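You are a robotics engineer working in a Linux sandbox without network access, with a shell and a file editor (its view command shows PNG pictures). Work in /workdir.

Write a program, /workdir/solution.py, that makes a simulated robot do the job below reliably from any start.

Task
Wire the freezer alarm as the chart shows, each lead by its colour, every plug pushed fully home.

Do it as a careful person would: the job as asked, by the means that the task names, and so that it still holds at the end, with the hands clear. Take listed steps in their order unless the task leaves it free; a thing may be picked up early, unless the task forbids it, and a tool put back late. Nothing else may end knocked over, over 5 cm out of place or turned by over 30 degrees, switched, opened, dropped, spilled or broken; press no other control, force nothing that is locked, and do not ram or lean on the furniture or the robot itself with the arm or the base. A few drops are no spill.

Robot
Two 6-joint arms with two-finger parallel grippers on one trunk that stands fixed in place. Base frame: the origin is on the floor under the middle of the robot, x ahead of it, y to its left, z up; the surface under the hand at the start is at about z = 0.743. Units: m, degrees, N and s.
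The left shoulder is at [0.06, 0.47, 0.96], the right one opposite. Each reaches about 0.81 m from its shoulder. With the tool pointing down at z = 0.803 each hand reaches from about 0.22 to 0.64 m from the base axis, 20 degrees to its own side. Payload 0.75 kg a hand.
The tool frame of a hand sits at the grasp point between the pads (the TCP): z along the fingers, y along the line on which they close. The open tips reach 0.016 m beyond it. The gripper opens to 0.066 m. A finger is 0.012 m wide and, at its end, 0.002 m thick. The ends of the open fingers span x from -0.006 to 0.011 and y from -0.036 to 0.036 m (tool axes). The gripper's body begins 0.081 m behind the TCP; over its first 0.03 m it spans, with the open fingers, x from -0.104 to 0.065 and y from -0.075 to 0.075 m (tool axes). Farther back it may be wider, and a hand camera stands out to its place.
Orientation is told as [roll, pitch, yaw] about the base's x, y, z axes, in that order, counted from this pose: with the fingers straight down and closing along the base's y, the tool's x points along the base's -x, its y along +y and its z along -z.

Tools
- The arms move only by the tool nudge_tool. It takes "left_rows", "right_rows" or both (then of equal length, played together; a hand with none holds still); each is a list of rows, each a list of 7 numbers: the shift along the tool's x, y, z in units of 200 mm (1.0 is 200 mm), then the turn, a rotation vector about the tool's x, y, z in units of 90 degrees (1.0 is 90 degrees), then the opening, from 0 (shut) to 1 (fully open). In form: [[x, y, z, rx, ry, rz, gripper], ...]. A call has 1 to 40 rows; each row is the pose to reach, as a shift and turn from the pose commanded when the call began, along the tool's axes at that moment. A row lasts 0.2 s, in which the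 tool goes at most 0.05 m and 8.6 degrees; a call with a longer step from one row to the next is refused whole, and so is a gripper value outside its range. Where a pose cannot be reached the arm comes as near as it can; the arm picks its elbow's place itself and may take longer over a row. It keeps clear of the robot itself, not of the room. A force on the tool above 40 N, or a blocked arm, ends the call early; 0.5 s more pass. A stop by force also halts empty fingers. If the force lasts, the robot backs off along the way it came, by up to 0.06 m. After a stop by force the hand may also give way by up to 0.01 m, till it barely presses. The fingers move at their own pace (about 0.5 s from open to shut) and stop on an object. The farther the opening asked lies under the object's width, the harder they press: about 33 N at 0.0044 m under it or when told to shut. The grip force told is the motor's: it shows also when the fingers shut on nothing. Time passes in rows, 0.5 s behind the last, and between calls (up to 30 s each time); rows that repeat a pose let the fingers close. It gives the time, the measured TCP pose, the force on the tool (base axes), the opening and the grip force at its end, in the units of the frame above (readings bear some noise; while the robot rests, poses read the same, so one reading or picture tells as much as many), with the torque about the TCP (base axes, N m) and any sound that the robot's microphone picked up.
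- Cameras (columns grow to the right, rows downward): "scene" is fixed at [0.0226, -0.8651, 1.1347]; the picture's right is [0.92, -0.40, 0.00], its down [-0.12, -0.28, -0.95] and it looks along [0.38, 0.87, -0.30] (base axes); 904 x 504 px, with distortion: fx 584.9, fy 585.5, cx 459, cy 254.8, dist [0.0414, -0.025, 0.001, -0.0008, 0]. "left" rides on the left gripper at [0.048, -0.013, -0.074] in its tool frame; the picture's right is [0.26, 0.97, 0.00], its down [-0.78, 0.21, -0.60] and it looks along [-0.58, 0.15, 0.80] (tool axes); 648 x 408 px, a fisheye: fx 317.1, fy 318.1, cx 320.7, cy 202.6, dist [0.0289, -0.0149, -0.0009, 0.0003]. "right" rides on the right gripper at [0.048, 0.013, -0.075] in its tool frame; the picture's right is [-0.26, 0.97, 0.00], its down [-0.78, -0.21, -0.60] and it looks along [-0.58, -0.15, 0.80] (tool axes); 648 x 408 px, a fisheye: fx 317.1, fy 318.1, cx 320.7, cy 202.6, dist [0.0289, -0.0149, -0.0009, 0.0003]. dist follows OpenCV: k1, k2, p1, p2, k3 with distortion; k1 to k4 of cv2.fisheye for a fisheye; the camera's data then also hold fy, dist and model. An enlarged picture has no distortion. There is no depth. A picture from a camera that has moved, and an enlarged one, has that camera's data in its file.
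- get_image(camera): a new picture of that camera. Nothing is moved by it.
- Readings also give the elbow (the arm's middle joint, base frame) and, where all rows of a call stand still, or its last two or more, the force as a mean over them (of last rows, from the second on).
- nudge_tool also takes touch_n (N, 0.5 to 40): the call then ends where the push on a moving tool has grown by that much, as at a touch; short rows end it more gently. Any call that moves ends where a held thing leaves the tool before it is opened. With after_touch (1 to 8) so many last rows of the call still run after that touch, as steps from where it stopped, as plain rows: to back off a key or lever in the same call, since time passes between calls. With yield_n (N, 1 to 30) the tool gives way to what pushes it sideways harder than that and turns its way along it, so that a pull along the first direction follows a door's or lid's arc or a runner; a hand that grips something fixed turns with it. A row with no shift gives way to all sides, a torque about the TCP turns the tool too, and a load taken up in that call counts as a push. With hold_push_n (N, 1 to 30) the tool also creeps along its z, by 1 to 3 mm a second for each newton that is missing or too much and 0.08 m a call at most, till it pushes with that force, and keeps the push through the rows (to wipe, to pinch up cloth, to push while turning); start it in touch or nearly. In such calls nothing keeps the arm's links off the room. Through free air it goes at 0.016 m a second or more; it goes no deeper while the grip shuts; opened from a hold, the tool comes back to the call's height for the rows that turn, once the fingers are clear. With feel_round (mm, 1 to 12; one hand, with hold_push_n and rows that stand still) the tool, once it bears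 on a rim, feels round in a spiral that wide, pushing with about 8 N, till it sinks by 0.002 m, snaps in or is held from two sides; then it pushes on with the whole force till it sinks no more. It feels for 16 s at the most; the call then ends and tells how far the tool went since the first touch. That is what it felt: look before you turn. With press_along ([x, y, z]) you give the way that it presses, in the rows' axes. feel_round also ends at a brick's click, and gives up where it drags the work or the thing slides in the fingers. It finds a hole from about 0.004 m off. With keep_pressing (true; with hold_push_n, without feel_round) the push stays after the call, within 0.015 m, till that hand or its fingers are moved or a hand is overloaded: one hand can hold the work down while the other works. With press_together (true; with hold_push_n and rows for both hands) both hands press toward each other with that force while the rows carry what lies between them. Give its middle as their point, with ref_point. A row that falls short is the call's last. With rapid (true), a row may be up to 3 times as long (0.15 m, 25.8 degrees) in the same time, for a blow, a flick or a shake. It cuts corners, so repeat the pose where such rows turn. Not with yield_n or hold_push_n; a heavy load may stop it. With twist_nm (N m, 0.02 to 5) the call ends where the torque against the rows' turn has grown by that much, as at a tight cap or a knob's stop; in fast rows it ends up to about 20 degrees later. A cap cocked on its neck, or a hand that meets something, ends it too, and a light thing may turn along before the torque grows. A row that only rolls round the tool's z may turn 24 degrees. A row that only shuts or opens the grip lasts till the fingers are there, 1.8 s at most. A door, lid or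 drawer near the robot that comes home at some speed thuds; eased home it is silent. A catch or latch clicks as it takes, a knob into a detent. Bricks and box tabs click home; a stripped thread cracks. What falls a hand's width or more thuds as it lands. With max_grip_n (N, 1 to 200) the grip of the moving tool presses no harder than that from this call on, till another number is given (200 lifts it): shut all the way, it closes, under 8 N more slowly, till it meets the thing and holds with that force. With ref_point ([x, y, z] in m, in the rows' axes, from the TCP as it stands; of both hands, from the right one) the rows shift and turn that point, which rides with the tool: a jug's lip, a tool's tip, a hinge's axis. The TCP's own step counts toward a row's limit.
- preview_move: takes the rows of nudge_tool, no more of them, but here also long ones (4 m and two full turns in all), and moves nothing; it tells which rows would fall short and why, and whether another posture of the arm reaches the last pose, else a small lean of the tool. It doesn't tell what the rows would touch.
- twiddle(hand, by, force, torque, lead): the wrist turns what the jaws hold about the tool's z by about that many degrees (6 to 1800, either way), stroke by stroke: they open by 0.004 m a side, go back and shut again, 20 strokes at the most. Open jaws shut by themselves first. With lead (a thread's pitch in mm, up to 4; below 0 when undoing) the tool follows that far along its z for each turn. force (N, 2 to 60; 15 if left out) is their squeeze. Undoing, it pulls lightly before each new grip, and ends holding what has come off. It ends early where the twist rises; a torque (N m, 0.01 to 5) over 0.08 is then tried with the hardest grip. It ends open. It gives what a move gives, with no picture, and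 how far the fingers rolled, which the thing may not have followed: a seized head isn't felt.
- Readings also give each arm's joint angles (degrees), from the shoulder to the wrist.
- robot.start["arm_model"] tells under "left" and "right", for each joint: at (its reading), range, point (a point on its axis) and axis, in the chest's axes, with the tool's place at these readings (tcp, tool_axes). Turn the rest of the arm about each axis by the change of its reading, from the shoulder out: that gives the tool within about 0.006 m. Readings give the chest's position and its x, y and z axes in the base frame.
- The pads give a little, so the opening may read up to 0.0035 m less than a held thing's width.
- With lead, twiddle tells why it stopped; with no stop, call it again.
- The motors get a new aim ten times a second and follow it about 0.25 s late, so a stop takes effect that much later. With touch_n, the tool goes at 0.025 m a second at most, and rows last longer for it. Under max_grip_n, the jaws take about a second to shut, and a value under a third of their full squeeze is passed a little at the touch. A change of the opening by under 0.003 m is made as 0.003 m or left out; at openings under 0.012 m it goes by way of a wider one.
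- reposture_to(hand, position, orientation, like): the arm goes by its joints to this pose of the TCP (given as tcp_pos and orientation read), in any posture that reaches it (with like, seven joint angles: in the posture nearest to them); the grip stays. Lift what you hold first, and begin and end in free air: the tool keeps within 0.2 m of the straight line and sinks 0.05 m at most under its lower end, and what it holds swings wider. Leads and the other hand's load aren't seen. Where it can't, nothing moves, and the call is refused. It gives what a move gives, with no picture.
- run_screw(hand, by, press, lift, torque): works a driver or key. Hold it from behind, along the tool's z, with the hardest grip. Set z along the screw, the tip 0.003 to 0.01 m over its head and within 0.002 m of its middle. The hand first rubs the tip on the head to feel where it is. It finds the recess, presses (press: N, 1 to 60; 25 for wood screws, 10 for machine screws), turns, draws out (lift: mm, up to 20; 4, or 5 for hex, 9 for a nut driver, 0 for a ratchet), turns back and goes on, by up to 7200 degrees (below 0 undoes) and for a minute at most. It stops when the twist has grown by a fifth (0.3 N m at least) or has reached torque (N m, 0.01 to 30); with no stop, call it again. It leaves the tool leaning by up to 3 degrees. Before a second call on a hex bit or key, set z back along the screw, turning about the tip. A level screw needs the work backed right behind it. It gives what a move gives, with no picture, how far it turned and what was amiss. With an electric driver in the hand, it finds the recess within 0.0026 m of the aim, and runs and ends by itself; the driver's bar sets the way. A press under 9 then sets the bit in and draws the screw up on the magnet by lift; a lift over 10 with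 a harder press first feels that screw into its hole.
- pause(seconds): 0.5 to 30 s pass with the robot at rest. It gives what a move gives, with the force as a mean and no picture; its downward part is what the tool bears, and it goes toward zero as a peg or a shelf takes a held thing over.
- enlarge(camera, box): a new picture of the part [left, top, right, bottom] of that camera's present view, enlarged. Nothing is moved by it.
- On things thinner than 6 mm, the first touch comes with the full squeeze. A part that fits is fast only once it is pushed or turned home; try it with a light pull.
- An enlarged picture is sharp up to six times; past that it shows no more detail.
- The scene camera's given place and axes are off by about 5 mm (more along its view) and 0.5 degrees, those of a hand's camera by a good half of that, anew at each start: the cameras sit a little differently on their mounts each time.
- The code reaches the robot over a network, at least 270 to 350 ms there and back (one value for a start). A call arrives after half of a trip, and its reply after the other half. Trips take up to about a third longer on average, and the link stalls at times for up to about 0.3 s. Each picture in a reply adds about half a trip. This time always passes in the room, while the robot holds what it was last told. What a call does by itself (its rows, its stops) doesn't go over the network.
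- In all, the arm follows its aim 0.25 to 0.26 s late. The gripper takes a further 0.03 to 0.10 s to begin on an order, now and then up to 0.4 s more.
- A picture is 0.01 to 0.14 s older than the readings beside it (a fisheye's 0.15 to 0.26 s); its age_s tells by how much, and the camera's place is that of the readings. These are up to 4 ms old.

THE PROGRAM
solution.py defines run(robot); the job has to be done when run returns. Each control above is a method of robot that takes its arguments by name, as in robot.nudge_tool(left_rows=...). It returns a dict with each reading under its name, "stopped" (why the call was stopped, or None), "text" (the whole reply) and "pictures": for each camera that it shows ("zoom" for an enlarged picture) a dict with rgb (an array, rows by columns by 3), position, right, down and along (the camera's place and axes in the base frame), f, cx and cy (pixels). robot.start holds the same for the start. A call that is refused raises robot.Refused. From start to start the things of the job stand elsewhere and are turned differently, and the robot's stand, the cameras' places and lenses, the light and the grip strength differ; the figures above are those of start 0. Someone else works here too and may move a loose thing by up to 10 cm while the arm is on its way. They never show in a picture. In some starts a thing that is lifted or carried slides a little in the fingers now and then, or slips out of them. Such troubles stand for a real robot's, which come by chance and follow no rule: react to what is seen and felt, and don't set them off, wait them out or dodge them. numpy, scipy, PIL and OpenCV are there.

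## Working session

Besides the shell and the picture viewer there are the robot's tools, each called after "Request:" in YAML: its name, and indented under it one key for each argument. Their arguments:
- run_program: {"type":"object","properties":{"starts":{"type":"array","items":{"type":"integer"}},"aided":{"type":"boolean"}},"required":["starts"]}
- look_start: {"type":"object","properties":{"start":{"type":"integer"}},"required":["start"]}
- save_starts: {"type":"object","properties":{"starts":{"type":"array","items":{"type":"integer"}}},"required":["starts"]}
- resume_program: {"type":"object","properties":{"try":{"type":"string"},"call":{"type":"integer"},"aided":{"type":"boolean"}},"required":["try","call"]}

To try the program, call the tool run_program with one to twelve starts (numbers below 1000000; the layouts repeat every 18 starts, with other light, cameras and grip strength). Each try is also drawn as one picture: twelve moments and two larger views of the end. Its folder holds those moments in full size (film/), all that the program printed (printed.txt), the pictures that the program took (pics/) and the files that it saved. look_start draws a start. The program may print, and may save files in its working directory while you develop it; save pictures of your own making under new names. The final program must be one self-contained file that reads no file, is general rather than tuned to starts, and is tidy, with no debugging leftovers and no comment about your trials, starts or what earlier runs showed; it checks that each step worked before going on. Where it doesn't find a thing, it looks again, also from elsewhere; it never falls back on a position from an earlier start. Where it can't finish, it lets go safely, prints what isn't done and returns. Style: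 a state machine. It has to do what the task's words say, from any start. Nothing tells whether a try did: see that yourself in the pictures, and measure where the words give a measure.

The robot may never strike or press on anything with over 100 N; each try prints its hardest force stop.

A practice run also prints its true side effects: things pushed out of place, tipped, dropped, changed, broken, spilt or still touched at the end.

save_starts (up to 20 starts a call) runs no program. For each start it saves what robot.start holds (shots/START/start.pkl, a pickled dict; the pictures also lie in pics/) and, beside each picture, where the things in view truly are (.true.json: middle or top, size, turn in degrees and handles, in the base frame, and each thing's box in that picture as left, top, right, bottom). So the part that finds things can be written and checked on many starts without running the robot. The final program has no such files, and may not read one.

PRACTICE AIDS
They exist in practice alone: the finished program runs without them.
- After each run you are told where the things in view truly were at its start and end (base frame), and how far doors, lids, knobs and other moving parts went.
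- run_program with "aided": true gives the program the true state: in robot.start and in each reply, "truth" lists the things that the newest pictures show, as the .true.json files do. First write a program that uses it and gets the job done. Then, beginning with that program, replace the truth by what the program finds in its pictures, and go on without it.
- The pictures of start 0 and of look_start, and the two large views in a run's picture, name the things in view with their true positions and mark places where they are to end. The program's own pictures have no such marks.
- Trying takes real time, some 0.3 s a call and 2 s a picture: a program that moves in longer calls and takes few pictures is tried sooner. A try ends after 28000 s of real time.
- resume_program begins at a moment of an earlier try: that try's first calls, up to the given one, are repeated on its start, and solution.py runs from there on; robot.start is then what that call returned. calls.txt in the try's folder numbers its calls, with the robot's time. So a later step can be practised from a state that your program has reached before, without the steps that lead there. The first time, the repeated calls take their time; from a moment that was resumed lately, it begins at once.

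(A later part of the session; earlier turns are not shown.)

```bash
cd /workdir && ls && ls src && wc -l src/s*.py && cat src/build.py src/res.py src/hook.py
```

```text
bak
dev
mont.py
pics
pr.sh
runs
seat.py
sheet.py
shots
solution.py
src
start0
summ.py
tmp
build.py
e1.py
e2.py
e3.py
e4.py
ed.py
glyphs.txt
hook.py
mk_t.py
off.py
res.py
s1_geometry.py
s2_model.py
s3_vision.py
s4_arm.py
s5_planning.py
s6_wiring.py
sol.py
t1.py
t10.py
t11.py
t12.py
t13.py
t14.py
t15.py
t16.py
t17.py
t18.py
t19.py
t19b.py
t2.py
t20.py
t21.py
t3.py
t4.py
t5.py
t6.py
t7.py
t8.py
t9.py
x1.py
    81 src/s1_geometry.py
   199 src/s2_model.py
   480 src/s3_vision.py
   305 src/s4_arm.py
   225 src/s5_planning.py
   604 src/s6_wiring.py
  1985 src/sol.py
  3879 total
import sys,glob,re
def source(dev=True,extra=None):
    s=''.join(open(f).read() for f in sorted(glob.glob('/workdir/src/s[0-9]_*.py')))
    if extra: s+=open(extra).read()
    if dev: return s+open('/workdir/src/hook.py').read()
    return ''.join(l for l in s.splitlines(True) if not l.rstrip().endswith('# DEV')).rstrip()+'\n'
if __name__=='__main__':
    a=sys.argv[1:]; open('/workdir/src/sol.py','w').write(source())
    open('/workdir/solution.py','w').write(source(a[:1]!=['final'],a[0] if a and a[0]!='final' else None))
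"""res.py RUN CALL [more calls]: builds a solution that goes on from the last state that began at or before CALL."""
import sys,build,copy
open('/workdir/src/sol.py','w').write(build.source())
from off import *
L,P=load(sys.argv[1]); c=max(e['call'] for e in L if e['kind']=='state' and e['call']<=int(sys.argv[2]))
es=[e for e in L if e['kind']=='state' and e['call']==c]; e=dict(es[-1]); s={k:v for k,v in L[0]['reply'].items() if k.startswith(('left_','right_'))}
s['pictures']={n:{k:(v.shape if k=='rgb' else np.asarray(v).tolist()) for k,v in p.items()} for n,p in L[0]['reply']['pictures'].items()}
e['start']=s
if len(sys.argv)>4: e['state']=sys.argv[4]
open('/workdir/solution.py','w').write(build.source()+f"inf=np.inf\n_RESTORE={e!r}\n_LIMIT[0]={c+int(sys.argv[3]) if len(sys.argv)>3 else 3000}\n")
print('resume at call',c,[x['state'] for x in es])


# ---- development aids ----
import pickle as _pickle, time as _time, os as _os, traceback as _tb
np.set_printoptions(precision=2, suppress=True, linewidth=220)
_LOG = []; _CALLS = [0]; _OUT = ['.']
def note(*a):
    print(f"#{_CALLS[0]}", *[f"{x:.2f}" if isinstance(x, (float, np.floating)) else x for x in a], flush=True)
def note_reply(arm, r):
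    extra = [l for l in r['text'].split('\n') if not l.startswith(('left_', 'right_', 'chest', 'time_s', 'stops so')) and 'joints allow' not in l]
    if extra: note('  reply', extra)
_RESTORE = None; _LIMIT = [globals().get("_LIMIT_OVERRIDE", 1200)]
def _plain(x):
    if isinstance(x, Socket): return ('S', SOCKETS.index(x))
    if isinstance(x, Arm): return ('A', x.side)
    if isinstance(x, (Job, Plug, Fit)): return ('O', type(x).__name__, _plain(vars(x)))
    if isinstance(x, dict): return ('D', isinstance(x, Counter), [(_plain(k), _plain(v)) for k, v in x.items()])
    if isinstance(x, (list, set)): return ('L', isinstance(x, set), [_plain(v) for v in x])
    if isinstance(x, tuple): return ('T', [_plain(v) for v in x])
    if isinstance(x, np.ndarray): return ('N', x.shape, x.ravel().tolist())
    return ('V', x.item() if isinstance(x, np.generic) else x)
def _rich(x, w):
    k = x[0]
    if k == 'S': return SOCKETS[x[1]]
    if k == 'A': return w.arms[x[1] < 0]
    if k == 'O': return globals()[x[1]](**_rich(x[2], w))
    if k == 'D': return (Counter if x[1] else dict)({_rich(a, w): _rich(b, w) for a, b in x[2]})
    if k == 'L': return (set if x[1] else list)(_rich(v, w) for v in x[2])
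    if k == 'T': return tuple(_rich(v, w) for v in x[1])
    if k == 'N': return np.array(x[2]).reshape(x[1])
    return x[1]
def note_state(w, state):
    note('STATE', state.__name__)
    _LOG.append(dict(kind='state', call=_CALLS[0], state=state.__name__, w=_plain({k: v for k, v in vars(w).items() if k not in ('robot', 'arms', 'views')}),
                     arms=[_plain({k: v for k, v in vars(a).items() if k not in ('robot', 'lens', 'linkage')}) for a in w.arms]))
    if _CALLS[0] > _LIMIT[0] and state.__name__ == 'scan': raise _Enough()
class _Enough(Exception): pass
def restore(w, e=None):
    e = e or _RESTORE
    if e is None: return None
    vars(w).update(_rich(e['w'], w)); _CALLS[0] = e['call']
    for a, s in zip(w.arms, e['arms']): vars(a).update(_rich(s, w))
    return getattr(w, e['state'])
def keep(arm, p):
    _LOG.append(dict(kind='picture', call=_CALLS[0], arm=arm.name, pose=p.pose, mount=arm.mount, width=arm.width, gains=arm.gains, joints=arm.joints, board=arm.board))
def draw(o, pose):
    targets = o.locate(pose, 2.5)[1]
    im = np.ascontiguousarray((255 * (np.clip(o.picture.rgb, 0, 255) / 255) ** .75).astype(np.uint8)[..., ::-1])
    im[cv2.Canny(np.uint8(o.picture.free * 255), 50, 100) > 0] = (255, 120, 0)
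    for pts, c in ((o.edges(pose)[1], (255, 255, 0)), (targets, (255, 0, 255))):
        for u, v in pts: cv2.circle(im, (int(np.clip(u, -9, 2000) * 8), int(np.clip(v, -9, 2000) * 8)), 5, c, -1, cv2.LINE_AA, 3)
    cv2.imwrite(f'{_OUT[0]}/fit_{_CALLS[0]:04d}_{type(o).__name__[0]}.jpg', im)
def save_image(tag, im): cv2.imwrite(f'{_OUT[0]}/fit_{_CALLS[0]:04d}_{tag}.jpg', np.clip(im, 0, 255).astype(np.uint8))
def note_job(j):
    g = j.grip
    note('JOB', j.plug.colour, j.plug.middle[:2], heading(j.plug.pose), '->', j.socket, j.arm.name, 'tilt', np.degrees(np.arcsin(g[0, 2])), 'roll', np.degrees(np.arcsin(g[2, 1])), 'along', apply(g, (0, 0, 13))[0], 'cost', float(j.cost), '' if j.spot is None else f'SPOT {j.spot[:2, 3]} {heading(j.spot):.0f}')
def note_path(arm, poses):
    if not arm.sightings: return
    c = min(clearance(arm, arm.true_pose(arm.linkage.solve(p), arm.errors)) for p in poses)
    if c < 4: note('  TIGHT PATH', c)
def draw_table(w):
    ims = []
    for v in w.views[-4:]:
        im = np.ascontiguousarray(np.clip(v.shown, 0, 255).astype(np.uint8)[..., ::-1])
        for ps in w.plugs.values():
            for p in ps:
                cv2.polylines(im, [np.int32(apply(p.pose, [(-32, -11, 0), (2, -11, 0), (20, 0, 0), (2, 11, 0), (-32, 11, 0)])[:, :2] - v.CORNER)], False, (255, 255, 255), 1)
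        ims.append(np.ascontiguousarray(im.swapaxes(0, 1)[::-1, ::-1]))
    save_image('table', np.vstack(ims))
    W = np.array([(i.max(2) > 0) / (50 + np.linalg.norm(v.CELLS[..., :2] - v.eye[:2], axis=2).T[::-1, ::-1]) for i, v in zip(ims, w.views[-4:])])
    W = np.array([cv2.erode(x, np.ones((7, 7))) for x in W]).argmax(0)
    save_image('map', np.take_along_axis(np.array(ims), W[None, ..., None], 0)[0])
def _first():
    s = _RESTORE['start']
    for p in s['pictures'].values(): p['rgb'] = np.full(p['rgb'], 128, np.uint8)
    return s
class _Spy:
    def __init__(s, robot): s._r = robot; s.start = robot.start if _RESTORE is None else _first(); s.Refused = robot.Refused; _LOG.append(dict(kind='start', call=0, reply=s.start))
    def __getattr__(s, n):
        def f(**k):
            r = getattr(s._r, n)(**k); _CALLS[0] += 1; _LOG.append(dict(kind=n, call=_CALLS[0], args=k, reply=r)); return r
        return f
if 'run' in globals():
    _run = run
    def run(robot):
        t = _time.time()
        try: _run(_Spy(robot))
        except _Enough: print('DEV LIMIT')
        except Exception: print(_tb.format_exc()); raise
        finally:
            _pickle.dump(_LOG, open('log.pkl', 'wb')); print('real', round(_time.time() - t), 'cpu', round(_time.process_time()))
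```

```bash
cd /workdir/src && cat s6*.py
```

```text
# ---------------------------------------------------------------------------------------------
# The state machine
# ---------------------------------------------------------------------------------------------

class Wiring:
    """Each state is a method that returns the next state, or raises a Setback.

    survey -> read_chart -> scan -> choose -> grasp -> lay_down -> scan
                             |                  '-> carry -> align -> push -> release -> check
                             '-> inspect -> check or finish             '-> back_off -> carry
    check -> scan, or regrip -> push where a gap is left.
    A Setback leads to recover, and from there by release, lay_down, put_back or let_go to scan.
    """

    MOST_SETBACKS = 60
    MOST_TRIES = 12
    MOST_PULLS = 10
    MOST_GAP = 0.8
    # The hardest push on a plug in newtons, for the first grip and for each new one.
    PUSHES = (23, 23, 25, 27, 28, 29, 30, 30)
    OTHER_ARM_AT = 3
    ROCKINGS = (("z", 1.8), ("y", 2.0), ("z", 2.6), ("x", 5.0))
    # Views of the labels for the left arm: y, yaw, tilt and distance.
    LABEL_VIEWS = ((250, 0, 35, 320), (70, -25, 32, 260), (360, 35, 30, 220), (200, -55, 35, 210),
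                   (220, 55, 35, 210), (90, 0, 25, 190), (330, -30, 22, 190))
    # Places from which the left arm looks over the table: y, yaw and z.
    STATIONS = ((250, 0, 210), (430, 0, 150), (110, -25, 150), (300, 40, 150), (330, -45, 150))
    # The steps toward a socket: where the pin's tip goes, and the share of its error made good.
    APPROACH = ((-17, 0.9), (-14, 0.8), (-11.5, 0.7), (-9, 0.7), (-6.5, 0.7), (-4, 0.7),
                (-1.8, 0.7), (2.5, 0.8))
    AIM_OFFSETS = ((0, 0), (0, 0), (0, 1.3), (0, -1.3), (1.3, 0), (-1.3, 0))

    def __init__(self, robot):
        self.robot = robot
        self.arms = [Arm(robot, name) for name in ("left", "right")]
        self.scene_gains = white_balance(Picture(robot.start["pictures"]["scene"]))
        self.wiring = {}
        self.gaps = {}
        self.checked, self.snagged = set(), set()
        self.tries, self.pulls, self.regrips, self.setbacks = (Counter() for _ in range(4))
        self.views, self.plugs, self.mirages = [], {}, []
        self.job = self.held = None
        self.roll = self.misses = self.touch = self.searches = 0

    def run(self):
        state = self.survey
        state = restore(self) or state  # DEV
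        while state is not None:
            note_state(self, state)  # DEV
            try:
                state = state()
            except (Setback, self.robot.Refused) as trouble:
                print(f"{state.__name__}: {trouble}")
                state = self.after_setback(state)

    def after_setback(self, state):
        self.setbacks[state.__name__] += 1
        if state == self.finish:
            return None
        if sum(self.setbacks.values()) > self.MOST_SETBACKS:
            return self.finish
        if state in (self.survey, self.read_chart):
            return state if self.setbacks[state.__name__] < 6 else self.finish
        return {self.lay_down: self.put_back, self.put_back: self.let_go}.get(state, self.recover)

    # ----- Moves that several states share -----

    def rise(self, arm):
        """Lifts the hand to the height at which it can cross the table."""
        x, y, z = arm.pose[:3, 3]
        if z < TRANSIT_Z - 12:
            arm.travel(frame(arm.pose[:3, :3], (min(x, -55), y, TRANSIT_Z)), 20)
        arm.drop_anchor()
        arm.settle_command()

    def cross_to(self, arm, pose):
        """Goes up, across and down to a pose."""
        self.rise(arm)
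        x, y, z = pose[:3, 3]
        if z < TRANSIT_Z - 12:
            above = frame(pose[:3, :3], (min(x, -55), y, TRANSIT_Z))
            arm.travel(above, 30 if self.held is None else 20)
        arm.travel(pose, 20 if z < TRANSIT_Z else 40)

    def set_down(self, pose):
        arm = self.job.arm
        self.cross_to(arm, shift(z=15) @ pose)
        arm.travel(shift(z=3) @ pose, 6)
        arm.grip(GRASP_OPENING + 3)
        self.held = None
        arm.travel(arm.pose @ shift(z=-35), 10)

    def park(self, arm, y=420.0):
        pose = invert(arm.board) @ shift(280, y * arm.side, 1040) @ attitude(0, 5)
        if np.linalg.norm(pose[:3, 3] - arm.pose[:3, 3]) > 25:
            self.cross_to(arm, pose)

    def make_way_for(self, arm):
        for other in self.arms:
            if other is not arm:
                self.park(other)

    def scene(self, pixels=None):
        """A picture from the scene camera, enlarged round these pixels if any are given."""
        if pixels is None:
            data = self.robot.get_image(camera="scene")["pictures"]["scene"]
        else:
            size = np.array(self.robot.start["pictures"]["scene"]["rgb"].shape[1::-1])
            low = np.clip(pixels.min(0), 0, size - 80)
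            box = [int(value) for value in (*low, *np.clip(pixels.max(0), low + 80, size))]
            data = self.robot.enlarge(camera="scene", box=box)["pictures"]["zoom"]
        return Picture(data, self.scene_gains)

    def plug_pose(self):
        return self.job.arm.pose @ self.held

    def pin_tip(self):
        """Where the tip of the held plug's pin is, counted from the socket's mouth."""
        return apply(invert(self.job.socket.mouth) @ self.plug_pose(), (self.job.socket.depth, 0, 0))

    def look_at_plug(self, arm, pose, margin, socket=None):
        points = apply(pose, fill((-42, -9, -7), (6, 9, 7), 50))
        if socket is not None:
            points = np.vstack([points, grid((0,), socket.y + np.array((-25, 25)), (-5, 36))])
        return arm.look_at(points, margin)

    def measure_held(self, picture):
        """Finds how the plug sits in the fingers."""
        arm = self.job.arm
        if arm.width < 4:
            self.held = None
            raise Setback("the fingers hold no plug")
        x, _, z = self.held[:3, 0]
        square = held_pose(frame(np.outer(unit(np.array([x, 0, z])), (1, 0, 0)),
                                 self.held[:3, 3] * (1, 0, 1)))
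        pose = fit_plug(picture, self.wiring[self.job.socket], arm.pose @ square, 7,
                        within((5, 0.7, 3), (0.1, 12, 1.5)), pitches=(-16, -8, 0, 8, 16))
        self.held = held_pose(invert(arm.pose) @ pose)
        note("held: tips at", apply(invert(self.held), (0, 0, TIP_Z)), "tilt", np.degrees(np.arcsin(self.held[2, 0])), "width", arm.width)  # DEV

    def take_bearing(self, picture, plug_pose):
        """Anchors the arm's pose to the labels by the socket, as far as the plug leaves them free."""
        arm, labels = self.job.arm, copy.deepcopy(picture)
        labels.hide(apply(plug_pose, np.vstack(PlugOutline.SOLIDS)))
        arm.drop_anchor()
        labels.pose = arm.pose @ arm.mount
        arm.anchor(fit_labels(labels, self.job.socket.y, 4, within(0.3, 0.1)))
        picture.pose = arm.pose @ arm.mount

    def measure_at_socket(self):
        """Finds the held plug and, where they show between the fingers, the socket's labels."""
        picture = self.look_at_plug(self.job.arm, self.plug_pose(), 14, self.job.socket)
        before = self.pin_tip()  # DEV
        self.measure_held(picture)
        with contextlib.suppress(Setback):
            self.take_bearing(picture, self.plug_pose())
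        if np.allclose(self.job.arm.trim, np.eye(4)): note("NO BEARING")  # DEV
        note("TIP", self.pin_tip(), "was", before, "angles", to_vector(upright(self.plug_pose()))[4:])  # DEV

    def tip_at(self, x, y=0.0, z=0.0):
        """The tool's pose that puts the pin's tip here, counted from the socket's mouth."""
        socket = self.job.socket
        return socket.mouth @ shift(x - socket.depth, y, z) @ turn("x", self.roll) @ invert(self.held)

    def firmly_held(self):
        along, _, height = apply(invert(self.held), (0, 0, TIP_Z))
        return -22 < along < -6 and height < 0.8 and 9 < self.job.arm.width < 13.5

    # ----- States -----

    def survey(self):
        """Finds the board and teaches each arm where it truly is."""
        attempt = self.setbacks["survey"]
        for arm in self.arms:
            arm.expect_board(np.eye(4))
            arm.settle_command()
            arm.opening = VIEW_OPENING
            arm.travel(shift(250, (190 + 40 * (attempt % 3)) * arm.side, 1030) @ attitude(0, 35))
        board = guess_board([self.scene(), *(arm.look() for arm in self.arms)])
        for arm in self.arms:
            arm.expect_board(board)
        for arm in self.arms:
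            self.make_way_for(arm)
            arm.travel(shift(-250, (250 + 40 * attempt) * arm.side, 150) @ attitude())
            ends = apply(arm.pose, grid((-10, 10), (-28, 28), (0, TIP_Z)))
            arm.mount = fit_fingers(arm.look_at(ends, 15), arm.mount, arm.width)
            for y, yaw, tilt, distance in self.LABEL_VIEWS:
                target = np.array([0, y * arm.side, 15])
                pose = view_pose(arm, target, yaw * arm.side, tilt, distance)
                if strain(arm, pose) < np.inf:
                    doubt = (60, 35, 20)[min(len(arm.sightings), 2)]
                    arm.travel(pose, 40)
                    picture = arm.look_at(target + grid((0,), (-130, 130), (-20, 40)), doubt)
                    arm.calibrate(fit_labels(picture, target[1], doubt, within(doubt, doubt / 12)))
            if len(arm.sightings) < 3:
                raise Setback(f"the {arm.name} hand saw too few labels")
        return self.read_chart

    def read_chart(self):
        attempt = self.setbacks["read_chart"]
        for arm in self.arms:
            self.park(arm, (170, 300, 420)[attempt % 3])
        to_board = invert(self.arms[0].board)
        whole = Picture(self.robot.start["pictures"]["scene"])
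        whole.pose = to_board @ whole.pose
        wide = self.scene(whole.pixels(grid((150, 330), (-300, 300), (50, 300))))
        wide.pose = to_board @ wide.pose
        _, ends = find_bars(wide)
        lefts, rights = ends[::2], ends[1::2]
        rim = np.vstack([2 * lefts - rights, 2.3 * rights - 1.3 * lefts])
        rim += 0.3 * np.tile(lefts - lefts.mean(0), (2, 1))
        rays = np.c_[(rim - wide.centre) / wide.focal, np.ones(len(rim))]
        close = self.scene(whole.pixels(apply(wide.pose, 1000 * rays)))
        close.pose = to_board @ close.pose
        self.wiring = read_wiring(close)
        for colour in LEAD_COLOURS:
            print(f"The {colour} lead joins", " and ".join(map(str, self.sockets_of(colour))))
        return self.scan

    def sockets_of(self, colour):
        return [socket for socket in SOCKETS if self.wiring[socket] == colour]

    def filled_sockets(self, colour):
        return [socket for socket in self.sockets_of(colour) if socket in self.gaps]

    def empty_sockets(self, colour):
        return [socket for socket in self.sockets_of(colour) if socket not in self.gaps]

    def scan(self):
        """Looks over the table for loose plugs, from other places after a fruitless look."""
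        self.job = self.held = None
        if len(self.gaps) == len(SOCKETS):
            return self.inspect
        y, yaw, z = self.STATIONS[self.searches]
        if not self.searches:
            self.views = []
        for arm in self.arms:
            self.rise(arm)
        for arm in sorted(self.arms, key=lambda arm: arm.side * arm.pose[1, 3]):
            arm.opening = FULL_OPENING
            if self.searches:
                self.make_way_for(arm)
            for tilt in (0, 22):
                pose = shift(-260, y * arm.side, z) @ attitude(yaw * arm.side, tilt)
                if arm.reaches(pose):
                    arm.travel(pose, 40)
                    picture = arm.look()
                    for socket in self.gaps:
                        picture.hide(apply(socket.mouth, fill((-48, -9, -9), (0, 9, 9), 50)))
                    self.views.append(TableView(picture))
        self.plugs = {}
        for colour in LEAD_COLOURS:
            wanted, found = len(self.empty_sockets(colour)), []
            seen = [plug for view in self.views if wanted for plug in view.plugs(colour)]
            for plug, mirage in itertools.product(seen, self.mirages):
                if mirage.colour == colour and np.linalg.norm(plug.middle - mirage.middle) < 30:
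                    plug.score -= 0.25
            seen = [plug for plug in seen if plug.score > 0.95 - 0.08 * self.searches]
            for plug in sorted(seen, key=lambda plug: -plug.score):
                if all(np.linalg.norm(plug.middle - other.middle) > 40 for other in found):
                    found.append(plug)
            self.plugs[colour] = sorted(found[:wanted], key=lambda plug: -plug.middle[1])
            if found: note(colour, *[f"({p.middle[0]:.0f},{p.middle[1]:.0f}) {heading(p.pose):.0f}deg s{p.score:.2f};" for p in found])  # DEV
        draw_table(self)  # DEV
        return self.choose

    def pairs(self):
        """Each loose plug that is in sight, with the socket that it is to go into."""
        for colour, plugs in self.plugs.items():
            sockets = self.empty_sockets(colour)
            if len(plugs) == 1 and heading(plugs[0].pose) < 0:
                sockets.reverse()
            yield from zip(plugs, sockets)

    def lead_order(self):
        """The leads in sight, from the board outward unless one would then cover another's plug."""
        haste = {colour: np.interp(max(plug.middle[0] for plug in plugs), (-330, -130, 0), (0, 1, 8))
                 for colour, plugs in self.plugs.items() if plugs}
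        costs = {(first, later): haste[later] + cover_risk(self.sockets_of(first), self.plugs[later])
                 for first, later in itertools.permutations(haste, 2)}
        return min(itertools.permutations(haste),
                   key=lambda order: sum(map(costs.get, itertools.combinations(order, 2))))

    def turn_of(self, plug, socket, order):
        """Low for a lead that is begun or early in the order, and for the end that pulls it."""
        others = [other for other in self.plugs[plug.colour] if other is not plug]
        rank = max(0, self.tries[socket] - 4)
        if len(self.empty_sockets(plug.colour)) == 1 or self.tries[socket]:
            return rank - 1
        if not others:
            return rank + len(order)
        slack = (np.linalg.norm(plug.middle - others[0].middle)
                 - np.linalg.norm((-60, socket.y, PLUG_Z) - others[0].middle))
        return rank + order.index(plug.colour) + slack / 1000

    def leads(self):
        """The points on each lead, from the views that were near enough to place them well."""
        def near(view, points):
            return points[np.linalg.norm(points[:, :2] - view.eye[:2], axis=1) < 380]

        return {colour: np.vstack([near(view, view.lead(colour)) for view in self.views])
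                for colour in LEAD_COLOURS}

    def spots_for(self, plug, socket):
        ends = {colour: self.filled_sockets(colour) for colour in LEAD_COLOURS}
        return free_spots(plug, socket, self.leads(), ends)

    def plan_grasp(self, plug, socket):
        jobs = list(filter(None, (direct_job(arm, plug, socket) for arm in self.arms)))
        for job in jobs:
            job.cost += 60 * (self.tries[socket] % 4 == 3)
        if all(job.cost > 40 for job in jobs):
            jobs.append(moving_job(self.arms, plug, socket, self.spots_for(plug, socket)))
        self.job = min(filter(None, jobs), key=lambda job: job.cost, default=None)
        return self.job is not None

    def plan_pull(self, colour, plug=None, most_cost=np.inf):
        """Plans to draw out this plug of a lead, or else the one that is out of sight."""
        leads, filled = self.leads(), self.filled_sockets(colour)
        cord = leads[colour]
        if self.pulls[colour] >= self.MOST_PULLS or not len(cord):
            return False
        known = ([socket.mouth[:3, 3] for socket in filled]
                 + [other.middle for other in self.plugs[colour]] + [cord.mean(0)])
        far_end = cord[np.linalg.norm(cord - known[0], axis=1).argsort()[int(0.97 * len(cord))]]
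        self.job = pulling_job(self.arms, colour, plug.middle if plug else far_end, leads, filled,
                               most_cost)
        self.pulls[colour] += self.job is not None
        note("PULL", colour, "end", plug.middle if plug else far_end, self.job is not None)  # DEV
        return self.job is not None

    def hindered(self, plug, socket):
        """Whether a plug lies below plugs that are in their sockets, or has proved hard to take."""
        x, y, _ = plug.middle
        sheltered = x > -100 and any(abs(y - other.y) < 55 for other in self.gaps)
        return (socket in self.snagged
                or sheltered and self.pulls[plug.colour] < 2 + self.tries[socket])

    def choose(self):
        """Picks the next plug and the way to take it."""
        order = self.lead_order()
        for plug, socket in sorted(self.pairs(), key=lambda pair: self.turn_of(*pair, order)):
            if self.tries[socket] >= self.MOST_TRIES:
                continue
            if self.hindered(plug, socket) and self.plan_pull(plug.colour, plug, CROWDED):
                self.snagged.discard(socket)
                return self.pull
            if self.plan_grasp(plug, socket):
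                self.tries[socket] += 1
                if self.tries[socket] % 2 == 0:
                    self.snagged.add(socket)
                return self.grasp
            if self.plan_pull(plug.colour, plug):
                return self.pull
        self.searches = (self.searches + 1) % len(self.STATIONS)
        if self.searches:
            return self.scan
        if self.mirages:
            self.mirages = []
            return self.scan
        for colour, plugs in self.plugs.items():
            if len(plugs) < len(self.empty_sockets(colour)) and self.plan_pull(colour):
                return self.pull
        return self.inspect

    def hover(self, height):
        """Begins a job with the open hand over the thing to be gripped."""
        job = self.job
        note_job(job)  # DEV
        self.searches = self.misses = self.touch = 0
        self.checked.clear()
        self.make_way_for(job.arm)
        job.arm.opening = GRASP_OPENING + 5
        self.cross_to(job.arm, job.plug.pose @ job.grip @ shift(z=-height))

    def pull(self):
        """Draws a plug that is hidden or hard to get at into the open by its cord."""
        arm, cord, grip = self.job.arm, self.job.plug, self.job.grip
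        self.hover(35)
        seen = cord_pose(TableView(arm.look()).lead(cord.colour), cord.pose[:3, 3])
        pose = frame(cord.pose[:3, :3], seen[:3, 3]) @ grip
        for back in (18, 8, 0, -1):
            arm.steer(pose @ shift(z=-back))
        arm.grip(0)
        note("cord moved", seen[:3, 3] - cord.pose[:3, 3], "at", to_vector(invert(pose) @ arm.pose), "width", arm.width)  # DEV
        arm.travel(shift(z=10) @ pose, 6)
        arm.travel(shift(z=10) @ self.job.spot @ grip, 8)
        return self.let_go

    def grasp(self):
        """Closes in on the plug by sight, grips it and lifts it off the table."""
        arm, plug, grip, socket = self.job.arm, self.job.plug, self.job.grip, self.job.socket
        self.hover(HOVER)
        lying = within((15, 15, 8), (0.1, 5, 15))
        self.mirages.append(plug)
        plug.pose = upright(fit_plug(self.look_at_plug(arm, plug.pose, 50), plug.colour, plug.pose,
                                     25, lying, yaws=(-14, -7, 0, 7, 14)))
        self.mirages.pop()
        if strain(arm, plug.pose @ grip, slack=2) == np.inf:
            raise Setback(f"the {plug.colour} plug lies too awkwardly for this grip")
        arm.travel(plug.pose @ grip @ shift(z=-22), 12)
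        picture = self.look_at_plug(arm, plug.pose, 25)
        plug.pose = upright(fit_plug(picture, plug.colour, plug.pose, 6, lying))
        if colour_shares(picture, plug.colour, plug.pose)[1] > 0.1 and self.tries[socket] < 3:
            self.snagged.add(socket)
            raise Setback(f"another lead lies across the {plug.colour} plug")
        arm.opening = GRASP_OPENING
        for back in (13, 6, 0):
            arm.steer(plug.pose @ grip @ shift(z=-back))
            note("  descend", back, to_vector(invert(plug.pose @ grip @ shift(z=-back)) @ arm.pose), "plug z", plug.middle[2] - PLUG_Z)  # DEV
        if (invert(plug.pose @ grip) @ arm.pose)[2, 3] < -1.8:
            arm.steer(plug.pose @ grip)
            note("  descend again", to_vector(invert(plug.pose @ grip) @ arm.pose))  # DEV
        arm.grip(0)
        self.held = held_pose(invert(grip))
        arm.travel(arm.pose @ shift(z=-30), 8)
        picture = self.look_at_plug(arm, self.plug_pose(), 25)
        self.measure_held(picture)
        if self.job.spot is not None:
            return self.lay_down
        if not self.firmly_held():
            raise Setback(f"the {plug.colour} plug sits badly in the fingers")
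        _, crossed = colour_shares(picture, plug.colour, self.plug_pose())
        alone = crossed < 0.06 and arm.width < 2 * PLUG_RADIUS - 0.7
        if not alone and self.tries[socket] < self.MOST_TRIES - 2:
            raise Setback(f"another lead has come along with the {plug.colour} plug")
        return self.carry

    def lay_down(self):
        """Lays the held plug on its spot on the table."""
        self.set_down(self.job.spot @ self.job.level_grip)
        return self.scan

    def put_back(self):
        """Lays the held plug where it was taken from."""
        if self.held is not None and self.job.plug is not None:
            self.set_down(self.job.plug.pose @ self.job.grip)
        return self.let_go

    def carry(self):
        """Brings the plug down in front of its socket."""
        arm = self.job.arm
        cost, self.roll = insertion_roll(arm, self.job.socket, self.held)
        if cost == np.inf:
            raise Setback("the plug cannot reach its socket as it is held")
        self.cross_to(arm, self.tip_at(-STAND_OFF - 20, z=25))
        arm.travel(self.tip_at(-STAND_OFF), 8)
        self.measure_at_socket()
        return self.align

    def align(self):
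        """Steers the pin onto the socket's axis and into its mouth."""
        arm, socket = self.job.arm, self.job.socket
        # The pictures tell distance least well, so a touch that seemed to come early or late
        # shifts the aim along the line of sight.
        sight = socket.mouth[:3, 3] - (arm.pose @ arm.mount)[:3, 3]
        aim = self.AIM_OFFSETS[self.misses] + self.touch * sight[1:] / sight[0]
        for x, gain in self.APPROACH:
            across = self.pin_tip()[1:]
            arm.steer(self.tip_at(x, *across + gain * (aim - across)),
                      apply(self.held, (socket.depth, 0, 0)), turning=x < -13)
            note("  step", x, self.pin_tip(), "aim", aim)  # DEV
            if x == -9:
                self.measure_at_socket()
                if not self.firmly_held():
                    raise Setback("the plug has slid in the fingers")
        self.measure_at_socket()
        return self.push

    def push(self):
        """Pushes straight on with a slight rocking, harder when the plug stalls, past its snap."""
        arm, socket = self.job.arm, self.job.socket
        depth, gap = self.pin_tip()[0], self.gaps.get(socket, np.inf)
        mouth, deepest = shift(-depth) @ arm.pose, min(socket.depth + 6, depth + gap + 3.5)
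        force, hardest, snapped = 2.0, self.PUSHES[self.regrips[socket]], gap < 1.2
        rockings = itertools.cycle(self.ROCKINGS)
        while force <= hardest and depth < deepest:
            pivot = apply(self.held, (socket.depth - np.clip(depth / 2, 0, 8), 0, 0))
            if force < 6:
                arm.press(shift(depth + 1) @ mouth, pivot, force)
            else:
                arm.rock(shift(depth + 1) @ mouth, pivot, force, *next(rockings))
            tip = self.pin_tip()
            stalled, depth = tip[0] - depth < 1, tip[0]
            note("  push", force, tip, "F", arm.force, "w", arm.width, arm.heard)  # DEV
            if "snap" in arm.heard:
                snapped, hardest = True, min(hardest, max(18, force + 6))
            if not snapped and gap == np.inf and np.linalg.norm(tip[1:]) > 4:
                return self.back_off
            if depth > 4:
                self.gaps[socket] = np.inf
            elif force >= (8 if depth < 2.5 else 14):
                return self.back_off
            if arm.force > 35 or clearance(arm, arm.pose) < 0.3:
                break
            force += 2 if force < 10 or snapped else stalled
        return self.release

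    def back_off(self):
        """Draws back from a missed socket, to try again a little aside."""
        arm = self.job.arm
        self.gaps.pop(self.job.socket, None)
        arm.relax()
        self.measure_at_socket()
        self.touch = np.clip((self.touch + self.pin_tip()[0]) / 2, -1.5, 1.5)
        arm.travel(shift(-STAND_OFF) @ arm.pose, 6)
        self.misses += 1
        if self.misses == len(self.AIM_OFFSETS):
            raise Setback(f"the pin does not find {self.job.socket}")
        return self.carry

    def release(self):
        """Lets go of the plug in its socket."""
        arm = self.job.arm
        self.held = None
        arm.relax()
        arm.grip(GRASP_OPENING + 9)
        arm.travel(arm.pose @ shift(z=-22), 8)
        return self.check

    def check(self):
        """Measures how far the plug stands proud of its socket."""
        arm, socket, colour = self.job.arm, self.job.socket, self.wiring[self.job.socket]
        self.checked.add(socket)
        picture = self.look_at_plug(arm, socket.mouth, 30, socket)
        self.take_bearing(picture, shift(-8) @ socket.mouth)
        if colour_shares(picture, colour, shift(-5) @ socket.mouth)[0] < 0.25:
            self.gaps.pop(socket, None)
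            raise Setback(f"no plug is in {socket}")
        pose = fit_plug(picture, colour, shift(-2) @ socket.mouth, 9,
                        within((8, 0.1, 0.01), (0.1, 0.02, 1)))
        self.gaps[socket] = PLUG_SEATED_X - pose[0, 3]
        note("SEATED", socket, to_vector(invert(socket.mouth) @ pose))  # DEV
        allowed = self.MOST_GAP if self.regrips[socket] else 0.7 * self.MOST_GAP
        if self.gaps[socket] > allowed and self.regrips[socket] + 1 < len(self.PUSHES):
            self.checked.remove(socket)
            self.regrips[socket] += 1
            if self.regrips[socket] != self.OTHER_ARM_AT:
                return self.regrip
        return self.inspect if self.job.plug is None else self.scan

    def regrip(self):
        """Takes hold again of a plug that is not home."""
        arm, socket = self.job.arm, self.job.socket
        held = invert(grip_pose(30, 0, PLUG_MIDDLE - 3))
        _, roll = insertion_roll(arm, socket, held)
        goal = shift(-self.gaps[socket]) @ socket.mouth @ turn("x", roll) @ invert(held)
        arm.settle_command()
        for back in (14, 7, 2, 0):
            arm.steer(goal @ shift(z=-back))
        arm.grip(0)
        self.held = held
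        self.measure_at_socket()
        return self.push

    def inspect(self):
        """Goes to the next plug that has not been looked at since a lead was last handled."""
        held = invert(grip_pose(30, 0, PLUG_MIDDLE))
        for socket in SOCKETS:
            if socket in self.gaps and socket not in self.checked:
                options = [(*insertion_roll(arm, socket, held), arm) for arm in self.arms]
                options.sort(key=lambda option: option[0])
                other_arm = self.regrips[socket] == self.OTHER_ARM_AT and options[1][0] < 30
                cost, roll, arm = options[int(other_arm)]
                self.job = Job(socket, arm, cost, grip=invert(held))
                self.make_way_for(arm)
                arm.opening = GRASP_OPENING + 9
                self.cross_to(arm, socket.mouth @ turn("x", roll) @ invert(held) @ shift(z=-25))
                return self.check
        return self.finish

    def recover(self):
        """Finds a safe way to let go of a plug that is still held."""
        job = self.job
        if self.held is None:
            return self.let_go
        if job.socket in self.gaps:
            return self.release
        plug = job.plug or Plug(self.wiring[job.socket], self.plug_pose())
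        for job.spot in self.spots_for(plug, job.socket):
            if strain(job.arm, job.spot @ job.level_grip) < 10:
                return self.lay_down
        return self.put_back

    def let_go(self):
        """Opens and lifts both hands for a new look."""
        self.held = None
        for arm in self.arms:
            if arm.opening < GRASP_OPENING:
                arm.grip(GRASP_OPENING + 3)
            self.rise(arm)
        return self.scan

    def finish(self):
        """Takes both hands clear and tells what is left undone."""
        undone = [str(socket) for socket in SOCKETS if self.gaps.get(socket, np.inf) > self.MOST_GAP]
        print(f"Not done: no plug is home in {', '.join(undone)}." if undone else "All plugs are home.")
        for arm in self.arms:
            arm.grip(VIEW_OPENING)
            self.park(arm)


def run(robot):
    Wiring(robot).run()
```

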